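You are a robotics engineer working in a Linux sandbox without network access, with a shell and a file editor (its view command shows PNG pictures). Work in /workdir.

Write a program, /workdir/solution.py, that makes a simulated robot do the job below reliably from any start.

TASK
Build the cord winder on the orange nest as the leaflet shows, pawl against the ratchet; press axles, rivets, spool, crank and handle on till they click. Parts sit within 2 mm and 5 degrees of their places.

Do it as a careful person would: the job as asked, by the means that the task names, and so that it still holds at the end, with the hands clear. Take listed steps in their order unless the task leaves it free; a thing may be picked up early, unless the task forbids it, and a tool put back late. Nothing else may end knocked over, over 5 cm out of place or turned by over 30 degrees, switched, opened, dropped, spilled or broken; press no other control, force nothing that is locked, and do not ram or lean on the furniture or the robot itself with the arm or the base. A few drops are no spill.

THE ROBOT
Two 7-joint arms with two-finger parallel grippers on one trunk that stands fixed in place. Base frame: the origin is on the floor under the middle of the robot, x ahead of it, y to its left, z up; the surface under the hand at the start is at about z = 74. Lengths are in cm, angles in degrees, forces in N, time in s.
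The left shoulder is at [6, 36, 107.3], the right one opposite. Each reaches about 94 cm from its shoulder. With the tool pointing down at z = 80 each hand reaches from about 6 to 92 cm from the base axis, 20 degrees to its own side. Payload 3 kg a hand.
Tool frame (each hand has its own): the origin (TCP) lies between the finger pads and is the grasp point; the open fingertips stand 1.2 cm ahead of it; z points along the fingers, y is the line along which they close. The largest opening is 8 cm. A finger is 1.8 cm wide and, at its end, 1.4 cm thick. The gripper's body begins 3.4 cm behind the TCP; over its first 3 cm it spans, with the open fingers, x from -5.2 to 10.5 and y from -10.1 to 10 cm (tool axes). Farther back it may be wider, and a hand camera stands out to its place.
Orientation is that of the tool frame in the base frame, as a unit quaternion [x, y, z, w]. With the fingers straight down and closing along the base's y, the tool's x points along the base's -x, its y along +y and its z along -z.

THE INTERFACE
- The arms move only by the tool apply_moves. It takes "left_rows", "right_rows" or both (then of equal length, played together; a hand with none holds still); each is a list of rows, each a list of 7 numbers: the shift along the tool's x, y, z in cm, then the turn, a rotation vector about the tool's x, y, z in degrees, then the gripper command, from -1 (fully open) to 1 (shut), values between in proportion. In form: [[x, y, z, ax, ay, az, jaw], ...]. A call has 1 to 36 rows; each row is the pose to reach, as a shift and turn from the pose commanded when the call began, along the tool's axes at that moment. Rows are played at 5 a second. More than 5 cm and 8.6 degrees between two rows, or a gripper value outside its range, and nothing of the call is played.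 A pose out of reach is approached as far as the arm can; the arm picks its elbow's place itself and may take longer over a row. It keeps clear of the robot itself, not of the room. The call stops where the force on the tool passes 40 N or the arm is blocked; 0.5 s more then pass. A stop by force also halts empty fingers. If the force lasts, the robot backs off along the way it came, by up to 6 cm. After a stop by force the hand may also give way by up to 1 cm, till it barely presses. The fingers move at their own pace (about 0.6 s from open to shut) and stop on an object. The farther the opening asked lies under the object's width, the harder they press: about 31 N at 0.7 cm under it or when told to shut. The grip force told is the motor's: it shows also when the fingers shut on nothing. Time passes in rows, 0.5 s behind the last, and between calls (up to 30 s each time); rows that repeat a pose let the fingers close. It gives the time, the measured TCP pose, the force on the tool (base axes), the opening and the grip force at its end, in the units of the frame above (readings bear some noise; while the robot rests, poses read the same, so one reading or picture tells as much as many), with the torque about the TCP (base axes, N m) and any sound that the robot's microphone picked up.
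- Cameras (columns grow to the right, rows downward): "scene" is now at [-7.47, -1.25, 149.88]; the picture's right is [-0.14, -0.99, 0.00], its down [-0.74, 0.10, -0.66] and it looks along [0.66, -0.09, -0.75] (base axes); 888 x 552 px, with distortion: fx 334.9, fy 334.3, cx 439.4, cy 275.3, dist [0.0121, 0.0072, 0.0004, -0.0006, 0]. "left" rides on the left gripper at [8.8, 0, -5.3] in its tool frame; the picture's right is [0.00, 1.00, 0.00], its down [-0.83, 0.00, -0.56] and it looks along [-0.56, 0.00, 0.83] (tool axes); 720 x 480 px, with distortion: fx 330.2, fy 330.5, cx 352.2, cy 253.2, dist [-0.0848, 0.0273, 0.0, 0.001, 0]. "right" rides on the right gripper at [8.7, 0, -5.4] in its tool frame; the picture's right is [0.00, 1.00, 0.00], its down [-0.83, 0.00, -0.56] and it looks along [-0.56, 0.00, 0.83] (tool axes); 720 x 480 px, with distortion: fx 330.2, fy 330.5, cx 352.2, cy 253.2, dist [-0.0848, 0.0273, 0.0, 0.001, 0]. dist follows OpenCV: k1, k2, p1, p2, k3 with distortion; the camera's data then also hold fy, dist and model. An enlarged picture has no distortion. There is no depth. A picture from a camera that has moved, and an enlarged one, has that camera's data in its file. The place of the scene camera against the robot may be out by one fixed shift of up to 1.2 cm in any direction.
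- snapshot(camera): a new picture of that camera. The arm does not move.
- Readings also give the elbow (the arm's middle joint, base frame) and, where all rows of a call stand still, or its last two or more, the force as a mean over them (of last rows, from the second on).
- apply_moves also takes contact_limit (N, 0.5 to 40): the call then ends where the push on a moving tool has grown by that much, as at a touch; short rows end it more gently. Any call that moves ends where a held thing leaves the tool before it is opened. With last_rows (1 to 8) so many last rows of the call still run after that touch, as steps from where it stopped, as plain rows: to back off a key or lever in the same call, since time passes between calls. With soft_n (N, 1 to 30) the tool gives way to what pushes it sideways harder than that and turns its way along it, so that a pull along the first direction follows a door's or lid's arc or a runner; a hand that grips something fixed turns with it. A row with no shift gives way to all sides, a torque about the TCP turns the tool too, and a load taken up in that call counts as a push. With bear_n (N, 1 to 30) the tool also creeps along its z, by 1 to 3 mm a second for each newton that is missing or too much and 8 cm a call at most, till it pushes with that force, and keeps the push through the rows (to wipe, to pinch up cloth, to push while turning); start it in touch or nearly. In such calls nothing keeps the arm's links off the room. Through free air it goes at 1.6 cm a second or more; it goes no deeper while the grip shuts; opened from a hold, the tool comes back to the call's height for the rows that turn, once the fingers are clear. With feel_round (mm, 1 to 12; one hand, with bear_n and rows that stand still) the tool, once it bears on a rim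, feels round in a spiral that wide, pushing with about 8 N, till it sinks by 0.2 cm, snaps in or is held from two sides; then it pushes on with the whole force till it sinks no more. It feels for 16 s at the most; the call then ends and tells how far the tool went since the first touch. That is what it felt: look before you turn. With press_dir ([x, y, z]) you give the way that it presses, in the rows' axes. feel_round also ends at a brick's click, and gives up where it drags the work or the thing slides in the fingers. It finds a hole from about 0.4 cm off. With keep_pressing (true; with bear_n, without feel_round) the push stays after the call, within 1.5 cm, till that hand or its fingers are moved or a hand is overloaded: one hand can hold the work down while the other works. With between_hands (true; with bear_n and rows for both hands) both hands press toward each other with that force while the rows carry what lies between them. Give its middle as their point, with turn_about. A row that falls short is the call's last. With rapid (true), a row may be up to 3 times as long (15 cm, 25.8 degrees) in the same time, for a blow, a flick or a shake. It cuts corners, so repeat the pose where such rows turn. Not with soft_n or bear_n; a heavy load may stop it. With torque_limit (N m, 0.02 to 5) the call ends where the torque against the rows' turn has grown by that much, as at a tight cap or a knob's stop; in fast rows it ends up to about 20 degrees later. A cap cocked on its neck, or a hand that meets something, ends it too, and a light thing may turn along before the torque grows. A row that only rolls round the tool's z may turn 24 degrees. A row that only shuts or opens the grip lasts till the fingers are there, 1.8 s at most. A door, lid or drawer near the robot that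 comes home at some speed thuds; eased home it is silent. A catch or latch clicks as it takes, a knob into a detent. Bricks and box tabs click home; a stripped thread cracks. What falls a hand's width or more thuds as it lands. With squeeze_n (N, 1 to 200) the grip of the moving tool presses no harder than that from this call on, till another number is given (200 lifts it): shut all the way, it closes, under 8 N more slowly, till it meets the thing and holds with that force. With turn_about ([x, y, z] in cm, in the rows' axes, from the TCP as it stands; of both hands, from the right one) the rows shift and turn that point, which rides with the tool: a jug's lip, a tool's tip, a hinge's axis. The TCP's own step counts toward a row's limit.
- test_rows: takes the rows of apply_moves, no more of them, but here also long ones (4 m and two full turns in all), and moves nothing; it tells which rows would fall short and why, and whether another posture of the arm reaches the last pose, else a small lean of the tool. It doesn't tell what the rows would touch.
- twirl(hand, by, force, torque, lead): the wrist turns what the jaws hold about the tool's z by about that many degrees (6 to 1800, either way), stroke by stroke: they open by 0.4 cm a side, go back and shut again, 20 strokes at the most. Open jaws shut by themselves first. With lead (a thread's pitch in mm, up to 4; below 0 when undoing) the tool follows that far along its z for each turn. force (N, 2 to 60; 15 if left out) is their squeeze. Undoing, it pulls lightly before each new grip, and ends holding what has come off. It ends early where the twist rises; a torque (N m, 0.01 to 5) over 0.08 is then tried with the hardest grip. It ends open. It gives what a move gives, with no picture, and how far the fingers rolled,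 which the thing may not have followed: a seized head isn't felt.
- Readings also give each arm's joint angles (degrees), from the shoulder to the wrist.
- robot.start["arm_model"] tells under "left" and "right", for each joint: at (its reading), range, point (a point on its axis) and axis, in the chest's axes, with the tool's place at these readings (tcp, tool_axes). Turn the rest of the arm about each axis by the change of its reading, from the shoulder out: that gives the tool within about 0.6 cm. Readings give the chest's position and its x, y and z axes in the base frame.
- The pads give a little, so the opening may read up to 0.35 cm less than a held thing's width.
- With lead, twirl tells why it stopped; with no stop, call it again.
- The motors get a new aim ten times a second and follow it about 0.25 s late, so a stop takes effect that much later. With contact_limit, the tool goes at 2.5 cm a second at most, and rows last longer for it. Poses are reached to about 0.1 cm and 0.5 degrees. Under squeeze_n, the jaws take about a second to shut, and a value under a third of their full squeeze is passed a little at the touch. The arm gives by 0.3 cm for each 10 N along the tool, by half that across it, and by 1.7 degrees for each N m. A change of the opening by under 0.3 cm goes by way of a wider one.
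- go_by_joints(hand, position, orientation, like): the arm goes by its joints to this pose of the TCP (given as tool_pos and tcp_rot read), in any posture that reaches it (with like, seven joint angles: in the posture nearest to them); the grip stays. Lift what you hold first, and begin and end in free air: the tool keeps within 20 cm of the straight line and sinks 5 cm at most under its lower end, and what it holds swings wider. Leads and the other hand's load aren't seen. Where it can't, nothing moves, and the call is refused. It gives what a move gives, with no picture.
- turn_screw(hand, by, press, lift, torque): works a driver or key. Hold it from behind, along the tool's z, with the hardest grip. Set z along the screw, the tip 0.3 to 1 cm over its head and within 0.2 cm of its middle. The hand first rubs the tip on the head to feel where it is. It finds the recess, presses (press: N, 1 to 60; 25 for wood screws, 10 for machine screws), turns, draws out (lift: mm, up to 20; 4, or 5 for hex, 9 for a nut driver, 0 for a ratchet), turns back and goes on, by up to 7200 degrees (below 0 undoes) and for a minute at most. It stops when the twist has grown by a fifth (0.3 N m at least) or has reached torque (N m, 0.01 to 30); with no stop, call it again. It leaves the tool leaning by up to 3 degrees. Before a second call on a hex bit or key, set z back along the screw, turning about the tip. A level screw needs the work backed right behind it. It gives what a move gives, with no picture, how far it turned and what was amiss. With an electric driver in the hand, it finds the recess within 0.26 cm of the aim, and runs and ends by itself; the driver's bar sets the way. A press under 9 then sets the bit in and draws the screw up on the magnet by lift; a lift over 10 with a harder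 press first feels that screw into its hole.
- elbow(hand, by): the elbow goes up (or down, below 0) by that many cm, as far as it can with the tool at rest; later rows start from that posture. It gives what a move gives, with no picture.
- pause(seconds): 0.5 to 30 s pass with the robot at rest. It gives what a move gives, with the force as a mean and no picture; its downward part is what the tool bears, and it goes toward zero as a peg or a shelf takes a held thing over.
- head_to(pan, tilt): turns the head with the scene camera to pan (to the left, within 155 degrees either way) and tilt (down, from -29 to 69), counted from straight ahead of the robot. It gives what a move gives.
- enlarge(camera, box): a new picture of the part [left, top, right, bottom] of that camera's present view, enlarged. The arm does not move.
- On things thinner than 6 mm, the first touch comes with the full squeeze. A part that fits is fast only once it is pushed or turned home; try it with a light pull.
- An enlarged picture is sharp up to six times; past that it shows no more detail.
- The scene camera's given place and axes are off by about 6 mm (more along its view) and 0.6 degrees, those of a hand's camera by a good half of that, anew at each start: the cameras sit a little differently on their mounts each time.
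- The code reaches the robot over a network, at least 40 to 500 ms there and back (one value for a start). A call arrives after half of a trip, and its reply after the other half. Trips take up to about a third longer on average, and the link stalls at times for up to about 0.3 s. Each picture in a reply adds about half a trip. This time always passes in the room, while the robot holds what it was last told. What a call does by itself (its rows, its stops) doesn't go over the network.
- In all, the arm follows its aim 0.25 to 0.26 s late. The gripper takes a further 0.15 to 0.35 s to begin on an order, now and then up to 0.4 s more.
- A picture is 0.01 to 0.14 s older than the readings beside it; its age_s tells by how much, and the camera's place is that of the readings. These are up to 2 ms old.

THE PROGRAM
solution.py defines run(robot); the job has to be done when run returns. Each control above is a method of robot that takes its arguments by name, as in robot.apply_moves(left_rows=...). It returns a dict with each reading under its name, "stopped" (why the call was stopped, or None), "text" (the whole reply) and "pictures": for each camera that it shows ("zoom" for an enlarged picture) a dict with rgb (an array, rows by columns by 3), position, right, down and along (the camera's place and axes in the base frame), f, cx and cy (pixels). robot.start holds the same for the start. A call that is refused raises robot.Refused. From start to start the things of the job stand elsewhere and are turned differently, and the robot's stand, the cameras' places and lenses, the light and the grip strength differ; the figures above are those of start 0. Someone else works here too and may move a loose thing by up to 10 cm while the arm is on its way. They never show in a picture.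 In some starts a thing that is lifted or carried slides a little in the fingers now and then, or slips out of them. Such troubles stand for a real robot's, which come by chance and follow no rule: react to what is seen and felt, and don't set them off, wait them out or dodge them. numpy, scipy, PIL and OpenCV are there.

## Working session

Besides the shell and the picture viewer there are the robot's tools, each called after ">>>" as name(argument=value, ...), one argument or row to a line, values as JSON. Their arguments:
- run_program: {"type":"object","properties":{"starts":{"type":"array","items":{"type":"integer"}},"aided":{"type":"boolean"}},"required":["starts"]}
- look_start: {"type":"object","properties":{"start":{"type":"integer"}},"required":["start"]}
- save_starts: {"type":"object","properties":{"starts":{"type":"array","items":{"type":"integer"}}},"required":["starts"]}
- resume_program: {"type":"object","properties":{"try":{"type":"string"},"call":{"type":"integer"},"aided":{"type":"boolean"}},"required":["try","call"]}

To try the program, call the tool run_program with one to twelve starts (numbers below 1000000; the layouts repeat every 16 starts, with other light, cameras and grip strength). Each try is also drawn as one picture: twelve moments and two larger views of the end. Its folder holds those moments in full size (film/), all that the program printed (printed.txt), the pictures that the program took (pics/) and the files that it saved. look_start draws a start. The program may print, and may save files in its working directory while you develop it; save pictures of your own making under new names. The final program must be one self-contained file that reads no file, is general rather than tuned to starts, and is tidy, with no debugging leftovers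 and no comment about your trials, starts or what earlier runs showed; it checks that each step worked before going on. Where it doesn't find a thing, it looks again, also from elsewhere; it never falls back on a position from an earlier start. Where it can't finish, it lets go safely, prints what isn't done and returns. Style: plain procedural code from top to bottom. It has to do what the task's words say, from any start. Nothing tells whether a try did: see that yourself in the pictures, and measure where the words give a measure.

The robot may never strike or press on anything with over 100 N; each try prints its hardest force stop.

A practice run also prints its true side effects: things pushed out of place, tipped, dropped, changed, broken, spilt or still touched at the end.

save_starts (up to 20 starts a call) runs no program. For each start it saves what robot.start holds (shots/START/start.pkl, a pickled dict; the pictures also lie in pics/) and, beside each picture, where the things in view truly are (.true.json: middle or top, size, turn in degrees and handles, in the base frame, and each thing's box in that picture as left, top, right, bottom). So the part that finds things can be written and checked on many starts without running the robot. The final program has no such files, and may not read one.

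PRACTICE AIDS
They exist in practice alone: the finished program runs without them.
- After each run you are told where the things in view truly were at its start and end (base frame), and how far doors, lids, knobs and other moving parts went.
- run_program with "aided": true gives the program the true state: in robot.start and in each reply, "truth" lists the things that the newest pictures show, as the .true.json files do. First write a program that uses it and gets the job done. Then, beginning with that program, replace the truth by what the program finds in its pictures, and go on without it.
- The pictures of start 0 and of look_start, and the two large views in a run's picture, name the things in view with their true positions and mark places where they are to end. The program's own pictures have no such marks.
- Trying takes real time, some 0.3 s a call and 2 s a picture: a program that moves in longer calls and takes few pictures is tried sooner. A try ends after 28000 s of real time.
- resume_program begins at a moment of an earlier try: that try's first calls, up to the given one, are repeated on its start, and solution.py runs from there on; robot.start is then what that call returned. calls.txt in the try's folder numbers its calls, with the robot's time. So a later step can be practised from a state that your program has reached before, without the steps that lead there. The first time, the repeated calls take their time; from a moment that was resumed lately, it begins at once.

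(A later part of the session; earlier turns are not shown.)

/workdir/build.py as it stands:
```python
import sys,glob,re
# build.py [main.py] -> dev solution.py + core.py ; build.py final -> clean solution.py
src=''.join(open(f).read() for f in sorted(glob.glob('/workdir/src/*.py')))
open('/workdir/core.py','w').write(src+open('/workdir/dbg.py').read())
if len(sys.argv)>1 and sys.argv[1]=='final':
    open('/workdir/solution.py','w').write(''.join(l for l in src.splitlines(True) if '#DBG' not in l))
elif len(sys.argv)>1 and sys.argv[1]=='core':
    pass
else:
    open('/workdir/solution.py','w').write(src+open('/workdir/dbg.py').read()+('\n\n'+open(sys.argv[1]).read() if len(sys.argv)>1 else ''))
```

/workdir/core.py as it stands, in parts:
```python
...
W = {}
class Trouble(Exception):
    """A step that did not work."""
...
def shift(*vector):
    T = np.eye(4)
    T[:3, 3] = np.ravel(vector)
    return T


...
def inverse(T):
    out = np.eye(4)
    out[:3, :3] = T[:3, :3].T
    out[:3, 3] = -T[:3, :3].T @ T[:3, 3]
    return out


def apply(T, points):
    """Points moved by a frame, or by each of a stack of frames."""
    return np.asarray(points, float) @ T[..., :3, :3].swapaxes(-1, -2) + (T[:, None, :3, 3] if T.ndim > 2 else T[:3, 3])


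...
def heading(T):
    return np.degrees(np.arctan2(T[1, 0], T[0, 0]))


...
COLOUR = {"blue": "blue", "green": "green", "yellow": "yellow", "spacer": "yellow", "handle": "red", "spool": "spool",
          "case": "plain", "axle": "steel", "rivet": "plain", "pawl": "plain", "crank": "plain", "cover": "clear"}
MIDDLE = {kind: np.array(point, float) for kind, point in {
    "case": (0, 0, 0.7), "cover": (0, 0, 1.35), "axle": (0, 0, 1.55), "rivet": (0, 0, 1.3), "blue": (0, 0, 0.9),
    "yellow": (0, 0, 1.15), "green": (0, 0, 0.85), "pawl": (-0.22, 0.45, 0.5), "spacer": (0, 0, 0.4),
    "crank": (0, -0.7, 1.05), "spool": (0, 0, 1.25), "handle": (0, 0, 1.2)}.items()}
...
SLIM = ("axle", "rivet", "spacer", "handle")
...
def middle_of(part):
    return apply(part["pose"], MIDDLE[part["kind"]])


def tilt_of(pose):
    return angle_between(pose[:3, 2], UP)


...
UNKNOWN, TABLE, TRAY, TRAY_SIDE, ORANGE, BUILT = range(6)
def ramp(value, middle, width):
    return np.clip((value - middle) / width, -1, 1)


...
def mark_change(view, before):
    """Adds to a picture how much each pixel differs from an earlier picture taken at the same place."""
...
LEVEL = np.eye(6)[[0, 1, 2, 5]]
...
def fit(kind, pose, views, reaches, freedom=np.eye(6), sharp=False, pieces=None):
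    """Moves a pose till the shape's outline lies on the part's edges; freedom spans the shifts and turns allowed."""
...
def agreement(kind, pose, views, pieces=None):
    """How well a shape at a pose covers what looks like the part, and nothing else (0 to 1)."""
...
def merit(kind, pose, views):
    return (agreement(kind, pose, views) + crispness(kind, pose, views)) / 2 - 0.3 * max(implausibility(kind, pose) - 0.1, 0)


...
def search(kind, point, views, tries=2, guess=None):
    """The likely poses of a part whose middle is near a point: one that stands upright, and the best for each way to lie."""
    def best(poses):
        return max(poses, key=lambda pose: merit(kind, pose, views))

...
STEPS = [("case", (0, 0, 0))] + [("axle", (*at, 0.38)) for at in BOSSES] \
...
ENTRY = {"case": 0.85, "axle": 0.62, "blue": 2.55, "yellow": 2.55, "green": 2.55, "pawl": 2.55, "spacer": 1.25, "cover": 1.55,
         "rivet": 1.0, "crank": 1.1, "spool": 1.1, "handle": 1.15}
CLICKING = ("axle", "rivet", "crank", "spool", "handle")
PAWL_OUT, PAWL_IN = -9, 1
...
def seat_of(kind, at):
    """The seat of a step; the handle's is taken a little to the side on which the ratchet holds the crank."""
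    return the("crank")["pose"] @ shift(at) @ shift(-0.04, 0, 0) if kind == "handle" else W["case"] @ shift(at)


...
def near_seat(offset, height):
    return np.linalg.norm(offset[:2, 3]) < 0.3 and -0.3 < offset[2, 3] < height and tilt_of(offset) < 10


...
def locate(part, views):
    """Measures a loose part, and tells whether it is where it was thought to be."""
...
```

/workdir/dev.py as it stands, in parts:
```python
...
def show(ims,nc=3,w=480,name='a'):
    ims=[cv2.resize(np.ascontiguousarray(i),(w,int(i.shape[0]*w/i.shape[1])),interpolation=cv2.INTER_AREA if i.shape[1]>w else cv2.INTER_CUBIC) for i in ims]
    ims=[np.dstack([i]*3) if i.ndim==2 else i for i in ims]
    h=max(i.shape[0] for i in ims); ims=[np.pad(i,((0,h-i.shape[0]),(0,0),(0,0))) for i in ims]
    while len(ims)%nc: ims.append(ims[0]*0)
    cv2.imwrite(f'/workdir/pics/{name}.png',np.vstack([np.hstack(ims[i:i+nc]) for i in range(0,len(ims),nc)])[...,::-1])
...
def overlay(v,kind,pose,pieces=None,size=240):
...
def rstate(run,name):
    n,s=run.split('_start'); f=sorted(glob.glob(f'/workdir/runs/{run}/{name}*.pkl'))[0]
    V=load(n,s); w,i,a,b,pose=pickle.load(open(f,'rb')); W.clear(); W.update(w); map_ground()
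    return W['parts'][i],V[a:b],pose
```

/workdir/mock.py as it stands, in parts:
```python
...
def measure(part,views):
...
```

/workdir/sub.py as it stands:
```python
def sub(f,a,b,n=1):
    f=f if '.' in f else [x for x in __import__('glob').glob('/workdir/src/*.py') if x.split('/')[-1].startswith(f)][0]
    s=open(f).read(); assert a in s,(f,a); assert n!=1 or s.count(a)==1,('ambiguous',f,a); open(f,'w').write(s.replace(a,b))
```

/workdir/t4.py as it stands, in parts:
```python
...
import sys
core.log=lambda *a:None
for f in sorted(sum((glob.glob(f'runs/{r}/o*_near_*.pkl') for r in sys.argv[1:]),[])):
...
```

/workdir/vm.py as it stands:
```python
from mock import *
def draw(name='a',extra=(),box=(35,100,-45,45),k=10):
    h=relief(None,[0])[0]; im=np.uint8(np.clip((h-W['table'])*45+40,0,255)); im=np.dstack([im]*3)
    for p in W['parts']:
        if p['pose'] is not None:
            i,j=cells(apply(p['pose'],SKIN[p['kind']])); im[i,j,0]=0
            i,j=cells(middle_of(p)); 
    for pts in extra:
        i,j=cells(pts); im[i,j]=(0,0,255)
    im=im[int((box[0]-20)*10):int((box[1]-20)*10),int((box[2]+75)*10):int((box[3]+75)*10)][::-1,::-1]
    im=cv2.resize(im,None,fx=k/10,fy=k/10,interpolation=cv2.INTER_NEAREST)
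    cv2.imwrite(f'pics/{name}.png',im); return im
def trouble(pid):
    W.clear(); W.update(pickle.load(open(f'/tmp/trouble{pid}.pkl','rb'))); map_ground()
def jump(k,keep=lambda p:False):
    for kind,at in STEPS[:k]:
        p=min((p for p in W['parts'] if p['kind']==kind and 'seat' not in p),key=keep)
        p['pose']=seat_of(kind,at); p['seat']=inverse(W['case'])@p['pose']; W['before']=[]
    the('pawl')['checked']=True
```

View /workdir/pics/a.png

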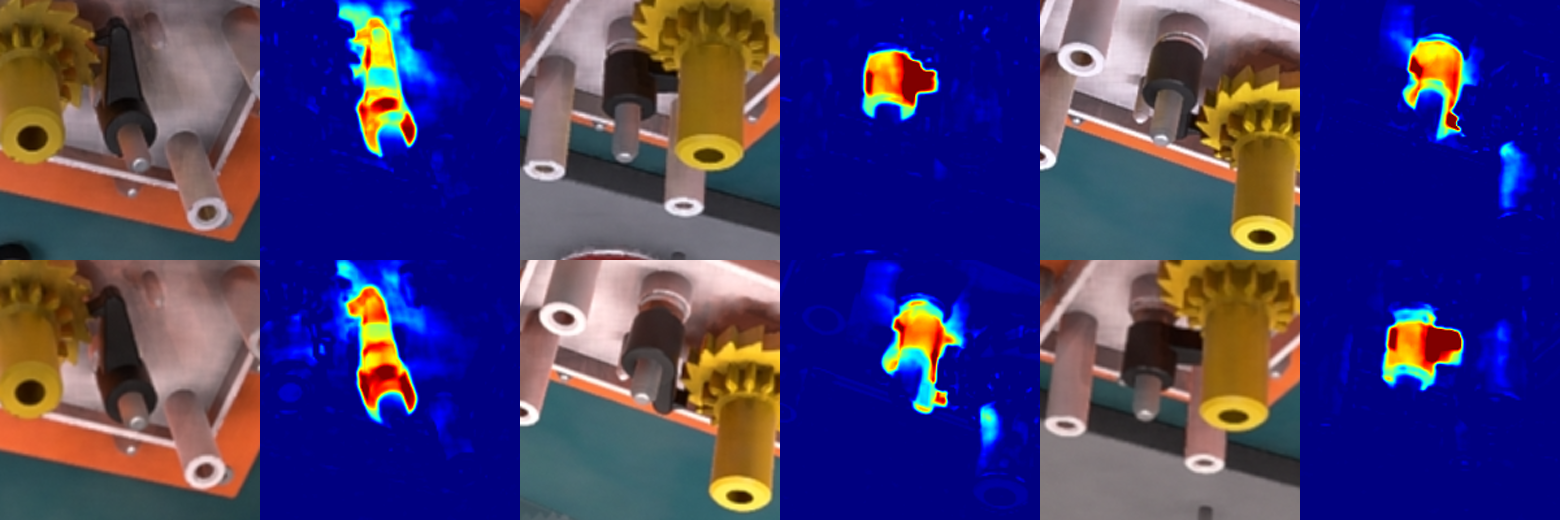

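```bash
cd /workdir && cat sub.py && grep -n '"plain"\|"change"' src/*.py | cut -c1-170 && python3 - <<'E'
from sub import sub
sub('15','"axle": "steel", "rivet": "plain", "pawl": "plain", "crank": "plain"','"axle": "steel", "rivet": "black", "pawl": "black", "crank": "black"')
sub('30','''    maps["plain"] = np.where((coloured > 0) | ((labels == TRAY) & (slant < 0.25) & (plain < 0)), 0, plain)
''','''    maps["plain"] = maps["black"] = np.where((coloured > 0) | ((labels == TRAY) & (slant < 0.25) & (plain < 0)), 0, plain)
''')
sub('30','''    like, change = maps[colour], view.get("change", 0) * (labels == BUILT)
''','''    like, least = maps[colour], 0.42 if colour == "black" else 0.22
    change = ramp(view.get("change", least), least, 0.12) * (labels == BUILT)
''')
sub('30','np.float32(ramp(abs(gaps).max(-1), 0.22, 0.12))','np.float32(abs(gaps).max(-1))')
sub('37','''def measure(part, views):
    """The pose of a part that lies near its last known place, and how well the worst picture agrees with it."""
''','''def measure(part, views, hanging):
    """The pose of a part near its last known place, where it may also hang on a shaft, and the worst picture's agreement."""
''')
sub('37','''    poses = search(kind, middle_of(part), rough, 3, part["pose"])
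''','''    poses = search(kind, middle_of(part), rough, 3, part["pose"])
    poses[0] = max([poses[0]] + [fit(kind, pose, rough, (0.3, 0.2, 0.2), LEVEL, True) for pose in hanging],
                   key=lambda pose: merit(kind, pose, rough))
''')
sub('70','''def locate(part, views):
    """Measures a loose part, and tells whether it is where it was thought to be."""
    pose, score = measure(part, views)
''','''def locate(part, views, seat=None):
    """Measures a loose part, and tells whether it is where it was thought to be."""
    kind = part["kind"]
    over_seat = seat is not None and np.linalg.norm((apply(seat, MIDDLE[kind]) - middle_of(part))[:2]) < 1
    pose, score = measure(part, views, [shift(0, 0, gap) @ seat for gap in np.arange(0, ENTRY[kind], 0.5) if over_seat])
''')
sub('70','.get(part["kind"], 0.5) - 0.08','.get(kind, 0.5) - 0.08')
sub('70','''    if not locate(part, views):
''','''    if not locate(part, views, seat if part["kind"] == kind else None):
''')
sub('70','''    if on_seat and near_seat(offset, ENTRY[kind]) and not part.get("pushed"):
''','''    if on_seat and kind in PRESSED and near_seat(offset, ENTRY[kind]) and not part.get("pushed"):
''')
sub('70','''PAWL_OUT, PAWL_IN''','''PRESSED = CLICKING + ("case", "cover")
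PAWL_OUT, PAWL_IN''')
sub('70','''    if not plan:
        raise Trouble(f"the {part['kind']} cannot be gripped where it lies")
''','''    if not plan:
        part["pose"] = None
        raise Trouble(f"the {part['kind']} cannot be gripped where it lies")
''')
sub('60','''    doubts = np.interp(swung, [0, 0.2, 30], [0, 0.25, 0.3] if kind in SLIM else [0, 0.03, 0.12]) + 0.12 * abs(x) + 0.04 * abs(z) + 0.25 * np.maximum(-z, 0)
''','''    doubts = np.interp(swung, [0, 0.2, 30], [0, 0.25, 0.3] if kind in SLIM else [0, 0.1 if kind == "pawl" else 0.03, 0.12])
    doubts += 0.12 * abs(x) + 0.04 * abs(z) + 0.25 * np.maximum(-z, 0)
''')
E
python3 build.py core; grep -n "measure\|locate\|\"change\"" mock.py mc.py vm.py | cut -c1-200
cat > e.py <<'E'
from dev import *
import re,sys,core
core.log=lambda *a:None
cases=[('030_start90','o151_near',7),('030_start90','o163_near',7),('028_start43','o158_near',7),('028_start43','o161_near',7),('028_start43','o182_near',8),('028_start43','o258_near',11),('029_start67','o181_near',11),('027_start32','o212_near',16),('027_start32','o217_near',16),('027_start41','o271_near',13),('028_start42','o219_near',16),('028_start38','o101_near',5)]
for run,name,k in cases:
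    part,views,pose=rstate(run,name)
    for v,b in zip(views,W['before']): mark_change(v,b)
    if part['kind']=='rivet': k=min(range(12,16),key=lambda k:np.linalg.norm((seat_of(*STEPS[k])-pose)[:3,3]))
    seat=seat_of(*STEPS[k]); p0=part['pose']
    out=[]
    for s in (None,seat):
        part['pose']=p0; ok=locate(part,views,s); p=part['pose']
        out.append('%s %s t%.0f y%.0f'%(ok,(inverse(seat)@p)[:3,3].round(2),tilt_of(p),heading(inverse(seat)@p)) if ok else 'lost')
        part['pose']=p0
    print(run,name,part['kind'],'old',(inverse(seat)@pose)[:3,3].round(2),round(tilt_of(pose)),'|',*out,flush=True)
E
sed -i 's/^core.log=lambda \*a:None/core.log=lambda *a:None; core.record=lambda *a:None/' e.py; timeout 500 python3 e.py
```

```text
def sub(f,a,b,n=1):
    f=f if '.' in f else [x for x in __import__('glob').glob('/workdir/src/*.py') if x.split('/')[-1].startswith(f)][0]
    s=open(f).read(); assert a in s,(f,a); assert n!=1 or s.count(a)==1,('ambiguous',f,a); open(f,'w').write(s.replace(a,b))
src/15_shapes.py:83:          "case": "plain", "axle": "steel", "rivet": "plain", "pawl": "plain", "crank": "plain", "cover": "clear"}
src/30_see.py:36:    if "change" in view:
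src/30_see.py:37:        out["change"] = sample(view["change"], pixels)
src/30_see.py:104:    maps["plain"] = np.where((coloured > 0) | ((labels == TRAY) & (slant < 0.25) & (plain < 0)), 0, plain)
src/30_see.py:105:    maps["steel"] = np.where(bare, np.maximum(maps["plain"], 0.6 * ramp(-teal / usual, -0.8, 0.12)), maps["plain"])
src/30_see.py:106:    maps["spool"] = np.maximum(maps["red"], np.where(labels == TRAY, np.maximum(ramp(shade, 1.15, 0.2), -0.2), maps["plain"]))
src/30_see.py:110:    like, change = maps[colour], view.get("change", 0) * (labels == BUILT)
src/30_see.py:113:    elif "change" in view:
src/30_see.py:127:    view["change"] = np.float32(ramp(abs(gaps).max(-1), 0.22, 0.12))
src/40_survey.py:7:    cell, heights = 0.2, np.arange(0.25, 9.5 if "change" in views[0] else 4.3, 0.4)
src/40_survey.py:112:                          (["handle"], "red"), (["case"], "plain"), (["spool"], "spool"), (["cover"], "clear"),
src/40_survey.py:113:                          (["crank", "pawl", "rivet", "axle"], "plain")):
src/70_assembly.py:154:    W["before"] = [{key: value for key, value in view.items() if key != "change"} for view in views]
src/70_assembly.py:180:        W["before"] = [{key: value for key, value in view.items() if key != "change"} for view in nest_views()]
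src/70_assembly.py:217:    enough = 0.25 if "change" in views[0] else {"case": 0.75, "cover": 0.6}.get(part["kind"], 0.5) - 0.08 * part["doubts"]
mock.py:50:def measure(part,views):
mock.py:61:C.measure=measure
030_start90 o151_near pawl old [ 0.07  0.08 -1.23] 0 | True [-0.02  0.37  1.15] t160 y-132 True [ 0.07  0.1  -0.02] t0 y-1
030_start90 o163_near pawl old [ 0.06  0.11 -1.23] 0 | True [-0.05  0.46  1.06] t160 y-130 True [ 0.07  0.11 -0.05] t0 y-1
028_start43 o158_near pawl old [0.01 0.03 0.39] 4 | True [-0.54 -0.18  0.95] t88 y-69 True [0.04 0.03 0.4 ] t0 y3
028_start43 o161_near pawl old [-0.01  0.06  0.29] 7 | True [-0.05  0.07  0.31] t7 y3 True [0.04 0.04 0.39] t0 y3
028_start43 o182_near green old [-0.03  0.06  0.28] 5 | True [-0.03  0.06  0.28] t5 y-167 True [-0.02  0.07  0.29] t5 y-1
028_start43 o258_near cover old [ 0.02  0.38 -0.38] 6 | True [ 0.02  0.39 -0.38] t6 y1 True [-0.01 -0.02 -0.02] t0 y0
029_start67 o181_near cover old [-0.04 -0.07  0.05] 5 | True [-0.04 -0.07  0.05] t5 y-0 True [-0.02 -0.07 -0.05] t0 y-0
027_start32 o212_near crank old [-0.14 -0.01  0.45] 18 | True [-0.08  0.8   2.01] t144 y-177 True [-0.08  0.8   2.01] t144 y-177
027_start32 o217_near crank old [-0.01 -0.04  0.17] 5 | True [-0.02 -0.03  0.16] t5 y7 True [-0.02 -0.03  0.16] t5 y7
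027_start41 o271_near rivet old [0.02 0.   0.74] 0 | True [ 0.01 -0.02  0.74] t1 y1 True [0.02 0.   0.74] t0 y1
028_start42 o219_near crank old [-0.02 -0.01  0.09] 2 | True [-0.02 -0.04  0.08] t1 y7 True [-0.04 -0.04  0.09] t0 y7
028_start38 o101_near blue old [ 0.02  0.04 -0.06] 0 | True [ 0.02  0.04 -0.06] t0 y-2 True [ 0.02  0.04 -0.06] t0 y-2
```

```bash
cd /workdir && python3 - <<'E'
from sub import sub
sub('35','''    poses = [standing] + [best([fit(kind, pose, views, (0.7, 0.4), LEVEL) for pose in way[:tries]]) for way in ways[1:]]
''','''    poses = [standing] + [best([fit(kind, pose, views, (0.7, 0.4), LEVEL) for pose in way[:tries]])
                          for way in ways[0 if "change" in views[0] else 1:]]
''')
E
python3 build.py core
cat > e.py <<'E'
from dev import *
import re,sys,core
core.record=lambda *a:None
core.log=lambda *a:print('   ',*a[2:]) if a[0]=='merits' else None
cases=[('030_start90','o151_near',7),('028_start43','o158_near',7),('027_start32','o212_near',16)]
ims=[]
for run,name,k in cases:
  for col in ('black','plain'):
    part,views,pose=rstate(run,name); COLOUR[part['kind']]=col
    for v,b in zip(views,W['before']): mark_change(v,b)
    seat=seat_of(*STEPS[k]); p0=part['pose']
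    ok=locate(part,views); p=part['pose']
    print(run,col,'%s %s t%.0f y%.0f'%(ok,(inverse(seat)@p)[:3,3].round(2),tilt_of(p),heading(inverse(seat)@p)) if ok else 'lost')
    o=[core.overlay(v,part['kind'],p) for v in part['fine']]; ims+=[x[0] for x in o]+[x[1] for x in o]
show(ims,6,220)
E
timeout 500 python3 e.py
```

```text
    [(0, 0.73), (5, 0.72), (3, 0.8), (98, 0.38), (89, 0.68), (160, 0.77), (9, 0.38)]
    [(0, 0.64), (4, 0.63), (4, 0.77), (97, 0.3), (87, 0.63), (160, 0.71), (10, 0.32)]
030_start90 black True [ 0.07  0.05 -0.01] t4 y-2
    [(0, 0.72), (8, 0.67), (1, 0.75), (89, 0.64), (85, 0.5), (174, 0.68), (9, 0.42)]
    [(0, 0.63), (8, 0.6), (1, 0.72), (88, 0.58), (85, 0.42), (175, 0.61), (10, 0.35)]
030_start90 plain True [ 0.07  0.09 -0.06] t1 y-0
    [(0, 0.72), (4, 0.6), (8, 0.79), (88, 0.71), (88, 0.56), (170, 0.73), (13, 0.58)]
    [(0, 0.59), (2, 0.51), (8, 0.74), (88, 0.66), (88, 0.49), (169, 0.66), (12, 0.53)]
028_start43 black True [-0.05  0.04  0.28] t8 y3
    [(0, 0.7), (3, 0.6), (7, 0.74), (89, 0.68), (86, 0.56), (172, 0.69), (5, 0.69)]
    [(0, 0.56), (4, 0.51), (6, 0.71), (89, 0.63), (85, 0.5), (171, 0.61), (4, 0.73)]
028_start43 plain True [0.01 0.03 0.38] t4 y3
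    [(0, 0.53), (1, 0.48), (15, 0.54), (13, 0.42), (79, 0.42), (100, 0.4), (146, 0.6), (18, 0.58)]
    [(0, 0.4), (1, 0.21), (17, 0.5), (12, 0.37), (78, 0.36), (100, 0.35), (144, 0.57), (18, 0.52)]
027_start32 black True [-0.08  0.8   2.01] t144 y-177
    [(0, 0.52), (4, 0.44), (18, 0.6), (26, 0.48), (81, 0.44), (100, 0.47), (145, 0.62), (18, 0.61)]
    [(0, 0.44), (4, 0.35), (18, 0.54), (28, 0.41), (81, 0.37), (98, 0.4), (145, 0.58), (18, 0.54)]
027_start32 plain True [-0.09  0.82  2.  ] t145 y-176
```

View /workdir/pics/a.png

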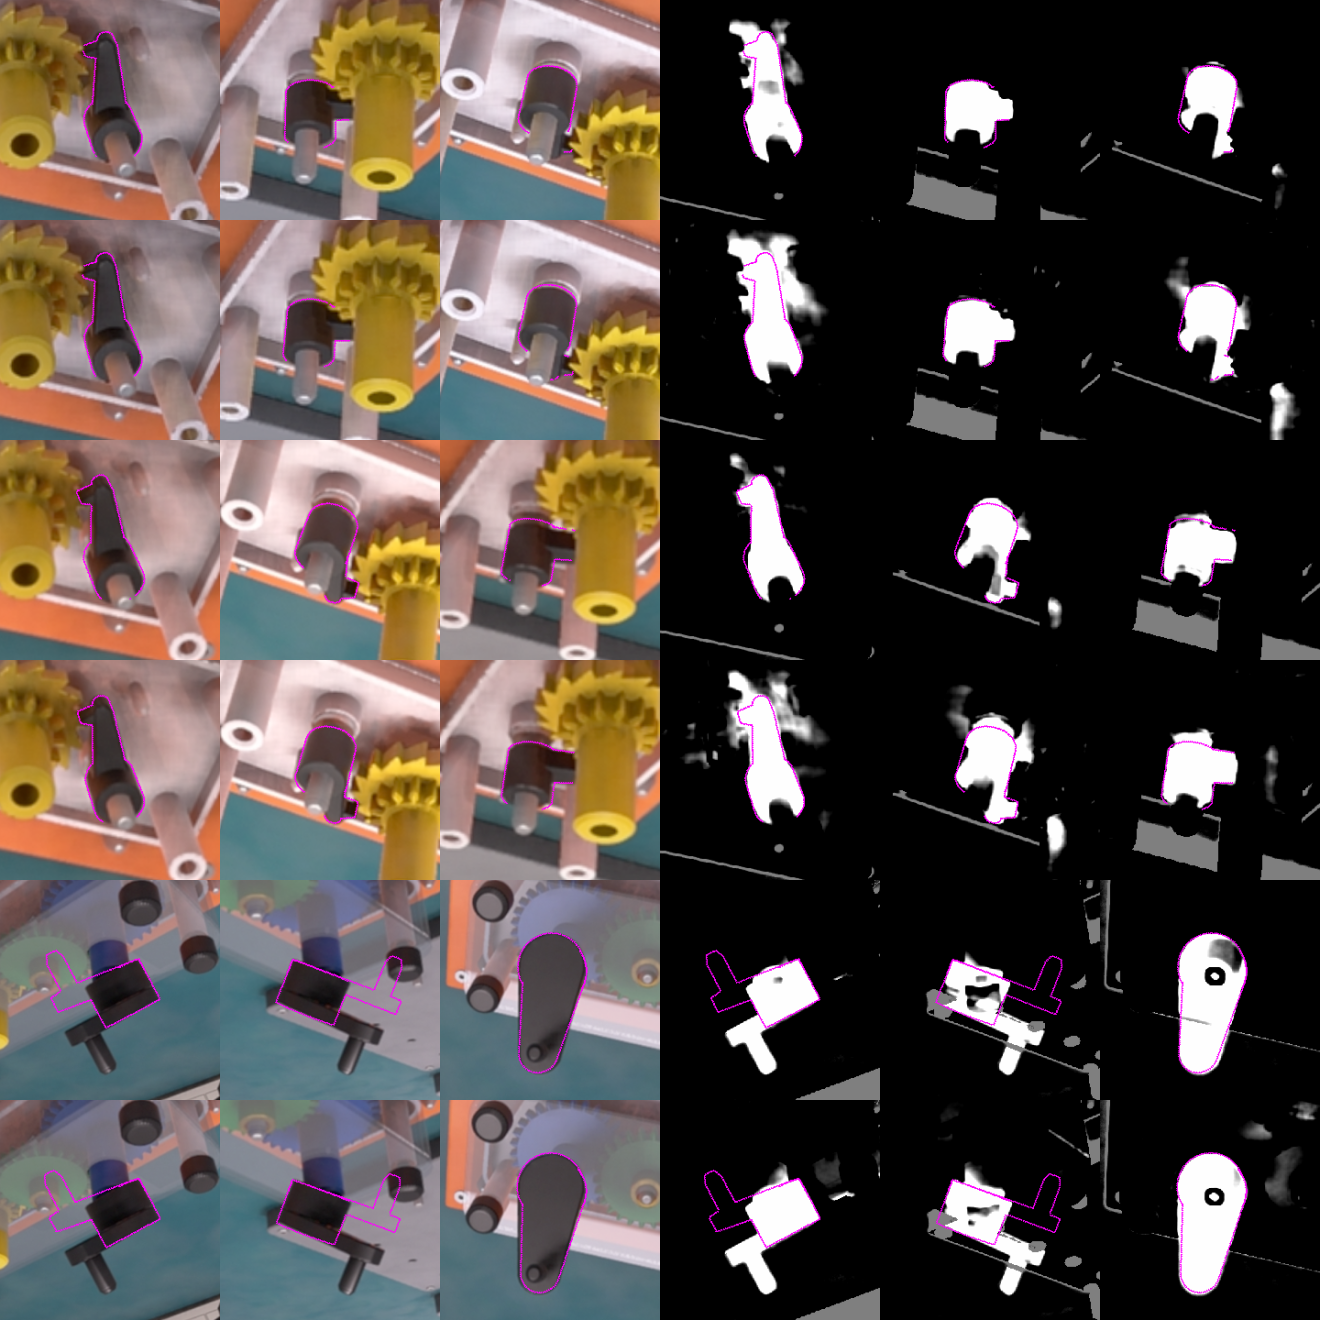

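```bash
cd /workdir && cp src_bak12/15_shapes.py src_bak12/30_see.py src/ && sed -i 's/^def measure(part,views):/def measure(part,views,hanging=()):/' mock.py && python3 build.py core && cat mock.py | head -120; sed -n 1,400p runs/030_start84/log.txt >/dev/null; grep -n "DRAG\|LOCATE cover\|PICK cover" runs/030_start84/log.txt | cut -c1-200;  grep -n "LOCATE case\|LOCATE green\|FOUND" runs/030_start90/log.txt runs/030_start103/log.txt | cut -c1-260
```

```text
"""Kinematic mock: runs the whole state machine on a layout without physics or pictures."""
from dev import *
import sys,copy,traceback
C=core
class Mock:
    class Refused(Exception): pass
    def __init__(s,start):
        s.start=start; s.T={}; s.j={}; s.w={h:8. for h in SIDE}; s.n=0; s.heard=''; s.truth=None; s.obj={h:0 for h in SIDE}
        for h in SIDE:
            s.T[h]=tool_frame([44,38*SIDE[h],104]); s.j[h]=posture(h,s.T[h])
    def reply(s):
        s.n+=1; r={'stopped':None,'clock':s.n,'heard':s.heard}; s.heard=''
        for h in SIDE:
            r.update({h+'_tool_pos':s.T[h][:3,3].copy(),h+'_tcp_rot':Rotation.from_matrix(s.T[h][:3,:3]).as_quat(),h+'_force':[0,0,0],h+'_grip_width':s.w[h],h+'_joint angles':s.j[h]})
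        return r
    def check(s,h,T,what):
        room=s.room; pts=apply(T,gripper_skin(s.w[h]))
        hr=headroom(pts,room); g=gap_between(pts[::2],apply(s.T[OTHER[h]],gripper_skin(s.w[OTHER[h]]))[::2])
        if hr<-0.05 and not s.__dict__.get('touch'): say('!! HIT',what,h,np.round(T[:3,3],1),round(hr,2))
        if g<0.15: say('!! HANDS',what,h,round(g,2))
    def apply_moves(s,left_rows=None,right_rows=None,**o):
        h='left' if left_rows else 'right'; rows=left_rows or right_rows; T0=s.T[h]; prev=np.zeros(6)
        s.room=relief(s.__dict__.get('target'),[0.0])[0.0]
        for r in rows:
            if np.linalg.norm(np.array(r[:3])-prev[:3])>5 or np.linalg.norm(rotation_of(inverse(turn(prev[3:]))@turn(r[3:6])))>8.6: raise s.Refused('row too long')
            prev=np.array(r[:6]); T=T0@shift(r[:3])@turn(r[3:6]); s.w[h]=max((1-r[6])*4,s.obj[h] if r[6]>0.99 else 0); s.check(h,T,'row')
        j=posture(h,T,0)
        if j is None: say('!! ROW OUT OF REACH',h,np.round(T[:3,3],1))
        else: s.j[h]=j
        s.T[h]=T; return s.reply()
    def go_by_joints(s,hand,position,orientation,like):
        T=shift(position); T[:3,:3]=Rotation.from_quat(orientation).as_matrix(); s.room=relief(None,[0.0])[0.0]
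        for q in np.linspace(s.j[hand],like,8)[1:]: s.check(hand,arm_frames(hand,q)[0],'travel')
        s.T[hand]=T; s.j[hand]=np.array(like); return s.reply()
    def pause(s,seconds): return s.reply()
OUT=[]
def say(*a):
    t=' '.join(map(str,a))
    if not OUT or OUT[-1][:14]!=t[:14] or t[0]!='!': OUT.append(t)
def lg(*a):
    if a[0] in('PICK',) and sum(o.startswith(a[1]+':') for o in OUT)>4+2*COUNT[a[1]]: say('LOOP'); pickle.dump({k:v for k,v in W.items() if k!='ground'},open(f'/tmp/trouble{os.getpid()}.pkl','wb')); raise SystemExit
    if a[0] in('PICK',): say(a[1]+':'+a[2][0]+'%.1f'%a[4]+('/%d'%a[8] if a[8] else ''))
    elif a[0] in('SET DOWN',): say('down%.1f'%a[2])
    elif a[0]=='TROUBLE': say(*a,[f.name for f in traceback.extract_tb(sys.exc_info()[2])][2:]); pickle.dump({k:v for k,v in W.items() if k!='ground'},open(f'/tmp/trouble{os.getpid()}.pkl','wb')); raise SystemExit(' '.join(OUT))
    elif a[0] in('HANDOVER','DRAG','PUSH DOWN','REFUSED'): say(*a[:3])
C.log=lg; C.log_hand=C.record=C.keep=lambda *a:None; C.versus_truth=lambda *a:''
C.shoot=lambda cam,*a:{'hands':[(tool(cam),0)],'camera':cam}
C.mark_change=lambda *a:None
C.still_there=lambda *a:True
def measure(part,views,hanging=()):
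    p=part['pose']; k=part['kind']
    if 'dropped' in part:
        del part['dropped']
        for _ in range(6 * (not on_nest(part))): p=settled(k,p)
    if k=='spacer' and tilt_of(p)>90: p=p@shift(0,0,.8)@turn([180,0,0])
    if k in ROUND:
        p=p@spin(np.random.rand()*360)
        p=squared(p)
        if k in TOOTHED: p=p@spin((np.random.rand()-.5)*PITCH[k])
    return p,1
C.measure=measure
C.pose_in_hand=lambda part,views:(views[0]['hands'][0][0]@inverse(part['grip']),1)
C.seen_on_seat=lambda part,seat,views:(inverse(seat)@part['pose'],1)
def accept(part,seat,offset,views): part['pose']=seat@spin(heading(offset)); part['seat']=inverse(W['case'])@part['pose']; W['before']=[]
C.accept=accept
def sink(hand,T):
    play(hand,[T]); p=held(hand)
    if not p or p['kind'] in CLICKING: W['clicks']+=1
    return 0
C.sink=sink
_pick,_let,_sg,_drag=C.pick,C.let_go,C.second_grip,C.drag
def pick(part,plan):
    W['robot'].obj[plan['hand']]=plan['width']; W['robot'].target=part; _pick(part,plan); W['robot'].target=None
def let_go(hand,o):
    p=held(hand); W['robot'].target=p; W['robot'].obj[hand]=0
    if p: p['dropped']=1
    _let(hand,o); W['robot'].target=None
def second_grip(G,*a):
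    r=_sg(G,*a)
    for h in SIDE:
        if held(h): W['robot'].obj[OTHER[h]]=r[2]
    return r
def drag(part,plan):
    W['robot'].obj={h:0 for h in SIDE}; W['robot'].target=part; r=_drag(part,plan); W['robot'].target=None
    if part['nudges']>7: say('NUDGE LOOP'); raise SystemExit
    if part['kind']!='cover':
        m=middle_of(part); room=relief(part,[0])[0]
        for _ in range(30):
            P=shift(m+np.r_[np.random.randn(2)*0.2,0])@spin(np.random.randn()*25)@shift(-m)@part['pose']
            if headroom(apply(P,SKIN[part['kind']]),room)>-0.1: part['pose']=P; break
        part['pose']=shift(0,0,-max(headroom(apply(part['pose'],SKIN[part['kind']]),room),0))@part['pose']
C.pick,C.let_go,C.second_grip,C.drag=pick,let_go,second_grip,drag
def nobench(): W['searches']+=1
C.search_bench=nobench
def setup(s):
    W.clear(); W.update(pickle.load(open(f'pics/W{s}.pkl','rb'))); map_ground()
    for p in W['parts']: p.update(tried=[],lifts=0,doubts=0,balks=0,misses=0,nudges=0)
    for p in W['parts']:
        if p['kind']=='spacer' and s in(13,15) and np.linalg.norm(middle_of(p)[:2]-({13:[73,28.5],15:[53.6,10.4]}[s]))<1:
            p['pose']=shift(*{13:[73,28.5],15:[53.6,10.4]}[s],W['table']+0.6)@spin({13:0,15:90}[s])@turn([90,0,0])@shift(0,0,-0.4)
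        if p['kind']=='case' and s==6: p['pose']=p['pose']@spin(180)
    R=W['robot']=Mock(None); W.update(reply=R.reply(),clicks=0,searches=0,case=W['nest'],opening={h:8. for h in SIDE}); W['aim']={h:tool(h) for h in SIDE}
    return R
if __name__=='__main__':
  for s in map(int,sys.argv[1:]):
    R=setup(s); t=time.time(); del OUT[:]
    try:
        for st in STEPS: install(*st); say('|')
        finish()
    except Exception as e: say('FAILED',repr(e))
    except SystemExit: say('/tmp/trouble%d.pkl'%os.getpid())
    print(s,f'{time.time()-t:.0f}s',R.n,' '.join(OUT),flush=True)
1093:[1221  1642 v160] LOCATE cover 0.78 [ 85.88 -17.58  74.03] 0 TRUTH d [-0.02  0.02  0.08] tilt 0.0/0 yaw -87.6/-88.0
1094:[1223  1642 v160] DRAG cover 4.5 [-1.   -0.04 -0.  ] right [ 89.7 -11.9  77.2] [ 0.56  0.02 -0.83]
1117:[1241  1679 v163] LOCATE cover 0.85 [ 85.26 -17.56  74.03] 0 TRUTH d [-0.04  0.04  0.08] tilt 0.0/0 yaw -85.1/-85.0
1118:[1242  1679 v163] DRAG cover 4.5 [-1.   -0.09 -0.  ] right [ 88.9 -11.7  77.1] [ 0.5   0.04 -0.87]
1140:[1261  1718 v166] LOCATE cover 0.82 [ 84.41 -17.59  74.03] 0 TRUTH d [0.01 0.01 0.08] tilt 0.0/0 yaw -81.6/-82.0
1141:[1263  1718 v166] DRAG cover 4.5 [-0.99 -0.15 -0.  ] right [ 87.7 -11.5  77.1] [ 0.49  0.07 -0.87]
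1161:[1282  1757 v169] LOCATE cover 0.84 [ 82.54 -18.03  74.03] 0 TRUTH d [-0.06 -0.03  0.08] tilt 0.0/0 yaw -74.1/-74.0
1162:[1282  1757 v169] PICK cover right cost 1.06 w 5.8 lean 0 tip [-0.    0.    1.05]
runs/030_start90/log.txt:97:[ 242   157 v35] FOUND case 0.98 spool 0.98 blue 0.94 green 0.88 yellow 0.98 handle 0.96 spacer 0.94 spacer 0.89 cover 0.89 crank 0.93 pawl 0.93 rivet 0.90 rivet 0.89 rivet 0.89 rivet 0.85 axle 0.93 axle 0.93 axle 0.89 axle 0.84
runs/030_start90/log.txt:188:[ 353   346 v48] LOCATE case 0.96 [80.97 12.04 74.02] 0 TRUTH d [0.07 0.04 0.02] tilt 0.0/0 yaw -90.2/-90.0
runs/030_start90/log.txt:235:[ 410   418 v54] LOCATE case 0.95 [42.86  9.6  74.02] 0 TRUTH d [ 0.06 -0.    0.02] tilt 0.0/0 yaw -105.0/-105.0
runs/030_start90/log.txt:247:[ 424   441 v58] LOCATE case 0.26 [42.6  10.24 74.02] 0 TRUTH d [ 1.9  -7.56  0.02] tilt 0.0/0 yaw 112.8/-105.0
runs/030_start90/log.txt:318:[ 505   516 v74] FOUND case 1.00 spool 0.98 blue 0.94 green 0.86 yellow 0.99 handle 0.97 spacer 0.95 spacer 0.91 cover 0.87 crank 0.93 pawl 0.93 rivet 0.91 rivet 0.91 rivet 0.89 rivet 0.88 axle 0.93 axle 0.91 axle 0.90 axle 0.85
runs/030_start90/log.txt:326:[ 525   567 v77] LOCATE green 0.7 [69.31  7.71 74.82] 42 TRUTH d [0.05 0.01 0.01] tilt 41.5/41 yaw 170.2/-80.0
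runs/030_start90/log.txt:368:[ 578   644 v82] LOCATE case 0.95 [40.74 17.86 74.02] 0 TRUTH d [0.04 0.06 0.02] tilt 0.0/0 yaw -104.8/-105.0
runs/030_start103/log.txt:96:[ 228   131 v35] FOUND case 1.00 spool 0.98 blue 0.98 green 0.92 yellow 0.97 handle 1.00 spacer 0.92 spacer 0.91 cover 0.90 crank 0.94 pawl 0.91 rivet 0.93 rivet 0.94 rivet 0.90 rivet 0.92 axle 0.94 axle 0.90 axle 0.85 axle 0.71
runs/030_start103/log.txt:142:[ 293   235 v43] LOCATE green 0.18 [ 59.47 -13.21  75.16] 0 TRUTH d [-1.13 -2.11  0.03] tilt 0.0/0 yaw -84.0/-83.0
runs/030_start103/log.txt:217:[ 379   300 v59] FOUND case 1.00 spool 0.98 blue 0.99 green 0.90 yellow 0.99 handle 1.00 spacer 0.92 spacer 0.87 cover 0.91 crank 0.93 pawl 0.92 rivet 0.93 rivet 0.93 rivet 0.92 rivet 0.88 axle 0.94 axle 0.92 axle 0.84 axle 0.73
runs/030_start103/log.txt:223:[ 394   344 v62] LOCATE green 0.71 [ 60.61 -11.11  75.16] 0 TRUTH d [ 0.01 -0.01  0.03] tilt 0.0/0 yaw -96.5/-83.0
runs/030_start103/log.txt:265:[ 434   407 v67] LOCATE case 0.94 [76.46  8.7  73.99] 0 TRUTH d [-0.04 -0.   -0.01] tilt 0.0/0 yaw -87.7/-87.0
runs/030_start103/log.txt:305:[ 475   467 v73] LOCATE case 0.96 [ 37.7  -16.24  73.99] 0 TRUTH d [ 0.   -0.04 -0.01] tilt 0.0/0 yaw -90.3/-90.0
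runs/030_start103/log.txt:940:[1045  1302 v153] LOCATE green 0.69 [47.94  2.17 73.96] 0 TRUTH d [ 0.04 -0.03  0.03] tilt 0.0/0 yaw -88.8/-61.0
```

```bash
cd /workdir && sed -n 1094,1162p runs/030_start84/log.txt | grep -v "travel\|merits" | cut -c17-230 | grep -v "contact_limit': 4.0" ; for f in runs/02[89]*/log.txt runs/030*/log.txt; do grep -H -A40 "DRAG cover" $f | grep "DRAG\|LOCATE cover\|'contact_limit': 8" | cut -c6-17,40-190; done | head -60
```

```text
] DRAG cover 4.5 [-1.   -0.04 -0.  ] right [ 89.7 -11.9  77.2] [ 0.56  0.02 -0.83]
] play right 2 {} [87.45, -11.99, 80.56] miss [0.02 0.02 0.02] F [0.3, 0.5, -0.4] w 0.0  
] play right 17 {'contact_limit': 8} [88.48, -11.96, 77.39] miss [3.61 0.15 0.17] F [0.1, 0.0, 0.2] w 0.0 stopped in row 6 (right hand): the force on the tool changed by as much as was asked; the commanded pose now
] play right 6 {} [86.43, -12.09, 80.61] miss [-0.1  -0.04 -0.09] F [-0.6, -0.1, -0.1] w 0.0  
] play right 2 {} [82.9, -27.45, 86.72] miss [0.03 0.01 0.04] F [0.6, 0.5, 0.5] w 7.99  
] ends cover [np.float64(0.283), np.float64(0.02)]
] LOCATE cover 0.85 [ 85.26 -17.56  74.03] 0 TRUTH d [-0.04  0.04  0.08] tilt 0.0/0 yaw -85.1/-85.0
] DRAG cover 4.5 [-1.   -0.09 -0.  ] right [ 88.9 -11.7  77.1] [ 0.5   0.04 -0.87]
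] play right 2 {} [86.92, -11.84, 80.52] miss [-0.01  0.05 -0.02] F [-0.1, -0.3, 0.9] w 0.0  
] play right 16 {'contact_limit': 8} [87.42, -11.78, 77.03] miss [ 3.28  0.35 -0.04] F [-0.2, 1.3, 0.6] w 0.0 stopped in row 7 (right hand): the force on the tool changed by as much as was asked; the commanded pose
] play right 6 {} [85.71, -11.89, 80.54] miss [-0.01  0.03  0.05] F [0.3, -0.4, -0.1] w 0.0  
] play right 2 {} [82.14, -27.48, 86.69] miss [0.03 0.01 0.01] F [-0.2, -0.1, 0.1] w 8.0  
] ends cover [np.float64(0.243), np.float64(0.018)]
] LOCATE cover 0.82 [ 84.41 -17.59  74.03] 0 TRUTH d [0.01 0.01 0.08] tilt 0.0/0 yaw -81.6/-82.0
] DRAG cover 4.5 [-0.99 -0.15 -0.  ] right [ 87.7 -11.5  77.1] [ 0.49  0.07 -0.87]
] play right 2 {} [85.69, -11.87, 80.48] miss [-0.04 -0.04 -0.06] F [-0.3, 0.4, -0.3] w 0.0  
] play right 16 {'contact_limit': 8} [84.88, -11.94, 77.17] miss [1.92 0.3  0.1 ] F [-0.1, -0.8, -0.1] w 0.0 stopped in row 11 (right hand): the force on the tool changed by as much as was asked; the commanded pose
] play right 6 {} [83.21, -12.17, 80.51] miss [ 0.02  0.02 -0.12] F [0.0, 0.4, -0.2] w 0.0  
] play right 2 {} [83.38, -20.8, 91.68] miss [ 0.    0.01 -0.02] F [0.5, 0.0, -0.6] w 7.99  
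] ends cover [np.float64(0.259), np.float64(0.014)]
] LOCATE cover 0.84 [ 82.54 -18.03  74.03] 0 TRUTH d [-0.06 -0.03  0.08] tilt 0.0/0 yaw -74.1/-74.0
] PICK cover right cost 1.06 w 5.8 lean 0 tip [-0.    0.    1.05]
028_start38/95] DRAG cover 4.5 [-0.99 -0.13 -0.  ] right [ 84.9 -14.1  76.8] [ 0.24  0.03 -0.97]
028_start38/95] play right 16 {'contact_limit': 8} [83.47, -14.25, 76.86] miss [3.33 0.45 0.08] F [-0.7, -0.1, 0.2] w 0.03 stopped in row 7 (right hand): the force
028_start38/98] LOCATE cover 0.68 [ 80.6  -20.16  73.99] 0 TRUTH d [-0.    0.04  0.04] tilt 0.0/0 yaw -79.4/-79.0
028_start49/75] DRAG cover 4.5 [-1. -0.  0.] right [82.  -2.7 76.8] [ 0.34  0.   -0.94]
028_start49/75] play right 16 {'contact_limit': 8} [77.25, -2.68, 76.87] miss [0.03 0.01 0.04] F [1.4, 0.6, 1.8] w 0.0  
028_start49/78] LOCATE cover 0.83 [74.3  -8.25 74.04] 0 TRUTH d [0.   0.05 0.09] tilt 0.0/0 yaw 104.0/104.0
028_start61/73] DRAG cover 4.0 [-1.   -0.07 -0.  ] right [ 92.  -19.1  77.2] [ 0.56  0.04 -0.83]
028_start61/73] play right 15 {'contact_limit': 8} [89.97, -19.24, 77.44] miss [2.3  0.15 0.21] F [-0.1, 0.4, 0.7] w 0.0 stopped in row 9 (right hand): the force o
028_start61/76] LOCATE cover 0.82 [ 86.33 -13.93  74.03] 0 TRUTH d [0.03 0.07 0.08] tilt 0.0/0 yaw -90.9/-91.0
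028_start61/76] DRAG cover 2.0 [-1.    0.02 -0.  ] right [ 90.4 -19.5  77.1] [ 0.5  -0.01 -0.87]
028_start61/76] play right 8 {'contact_limit': 8} [88.15, -19.45, 77.3] miss [0.05 0.01 0.22] F [1.6, -0.3, 4.3] w 0.0  
028_start61/79] LOCATE cover 0.85 [ 84.92 -13.89  74.03] 0 TRUTH d [0.02 0.01 0.08] tilt 0.0/0 yaw -96.5/-97.0
029_start65/56] DRAG cover 4.5 [-1. -0.  0.] right [82.  -2.7 76.8] [ 0.34  0.   -0.94]
029_start65/56] play right 16 {'contact_limit': 8} [78.68, -2.63, 76.83] miss [1.45 0.04 0.04] F [0.6, 0.4, -0.8] w 0.0 stopped in row 13 (right hand): the force o
029_start65/59] LOCATE cover 0.8 [75.4  -8.19 74.  ] 0 TRUTH d [0.   0.01 0.05] tilt 0.0/0 yaw 99.9/100.0
029_start66/48] DRAG cover 3.5 [-1.    0.03 -0.  ] right [ 86.6 -16.7  77.1] [ 0.39 -0.01 -0.92]
029_start66/48] play right 13 {'contact_limit': 8} [82.74, -16.66, 77.2] miss [-0.06 -0.04  0.11] F [0.8, -0.2, 2.7] w 0.0  
029_start66/51] LOCATE cover 0.49 [ 80.68 -11.03  74.02] 0 TRUTH d [ 0.68 -0.13  0.07] tilt 0.0/0 yaw -109.3/-103.0
029_start73/07] DRAG cover 4.5 [-1.   -0.03 -0.  ] right [ 84.4 -10.6  76.8] [ 0.24  0.01 -0.97]
029_start73/07] play right 16 {'contact_limit': 8} [79.58, -10.77, 76.75] miss [ 0.02 -0.03 -0.01] F [1.0, -0.3, 1.1] w 0.0  
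029_start73/10] LOCATE cover 0.85 [ 76.9  -16.46  73.96] 0 TRUTH d [-0.    0.04  0.01] tilt 0.0/0 yaw -74.5/-75.0
029_start77/63] DRAG cover 4.0 [-1.   -0.07 -0.  ] right [ 91.9 -19.   77.2] [ 0.56  0.04 -0.83]
029_start77/63] play right 15 {'contact_limit': 8} [89.81, -19.19, 77.29] miss [2.16 0.16 0.08] F [0.0, 0.4, -1.4] w 0.01 stopped in row 10 (right hand): the force
029_start77/66] LOCATE cover 0.84 [ 86.04 -13.82  74.01] 0 TRUTH d [0.04 0.08 0.06] tilt 0.0/0 yaw -92.2/-92.0
029_start77/66] DRAG cover 2.0 [-1.    0.04 -0.  ] right [ 90.  -19.5  77.1] [ 0.5  -0.02 -0.87]
029_start77/66] play right 8 {'contact_limit': 8} [87.71, -19.34, 77.2] miss [0.04 0.05 0.14] F [0.6, -0.4, 2.7] w 0.0  
029_start77/69] LOCATE cover 0.82 [ 84.47 -13.77  74.01] 0 TRUTH d [-0.03  0.03  0.06] tilt 0.0/0 yaw -98.2/-98.0
030_start105159] DRAG cover 4.5 [-1.   -0.03 -0.  ] right [ 84.4 -10.5  76.8] [ 0.24  0.01 -0.97]
030_start105159] play right 17 {'contact_limit': 8} [79.57, -10.67, 76.83] miss [ 0.   -0.01  0.05] F [1.0, 0.1, 1.4] w 0.02  
030_start105162] LOCATE cover 0.85 [ 76.85 -16.43  73.98] 0 TRUTH d [-0.05  0.07  0.03] tilt 0.0/0 yaw -74.2/-74.0
030_start84/60] DRAG cover 4.5 [-1.   -0.04 -0.  ] right [ 89.7 -11.9  77.2] [ 0.56  0.02 -0.83]
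030_start84/60] play right 17 {'contact_limit': 8} [88.48, -11.96, 77.39] miss [3.61 0.15 0.17] F [0.1, 0.0, 0.2] w 0.0 stopped in row 6 (right hand): the force on
030_start84/63] LOCATE cover 0.85 [ 85.26 -17.56  74.03] 0 TRUTH d [-0.04  0.04  0.08] tilt 0.0/0 yaw -85.1/-85.0
030_start84/63] DRAG cover 4.5 [-1.   -0.09 -0.  ] right [ 88.9 -11.7  77.1] [ 0.5   0.04 -0.87]
030_start84/63] play right 16 {'contact_limit': 8} [87.42, -11.78, 77.03] miss [ 3.28  0.35 -0.04] F [-0.2, 1.3, 0.6] w 0.0 stopped in row 7 (right hand): the forc
030_start84/66] LOCATE cover 0.82 [ 84.41 -17.59  74.03] 0 TRUTH d [0.01 0.01 0.08] tilt 0.0/0 yaw -81.6/-82.0
030_start84/66] DRAG cover 4.5 [-0.99 -0.15 -0.  ] right [ 87.7 -11.5  77.1] [ 0.49  0.07 -0.87]
030_start84/66] play right 16 {'contact_limit': 8} [84.88, -11.94, 77.17] miss [1.92 0.3  0.1 ] F [-0.1, -0.8, -0.1] w 0.0 stopped in row 11 (right hand): the forc
030_start84/69] LOCATE cover 0.84 [ 82.54 -18.03  74.03] 0 TRUTH d [-0.06 -0.03  0.08] tilt 0.0/0 yaw -74.1/-74.0
030_start89/49] DRAG cover 4.5 [-1.   -0.03 -0.  ] right [ 84.4 -10.5  76.8] [ 0.24  0.01 -0.97]
030_start89/49] play right 17 {'contact_limit': 8} [79.55, -10.66, 76.89] miss [-0.01  0.04  0.08] F [1.0, -1.3, 1.6] w 0.0  
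030_start89/52] LOCATE cover 0.84 [ 76.79 -16.34  74.02] 0 TRUTH d [-0.01 -0.04  0.07] tilt 0.0/0 yaw -75.6/-76.0
```

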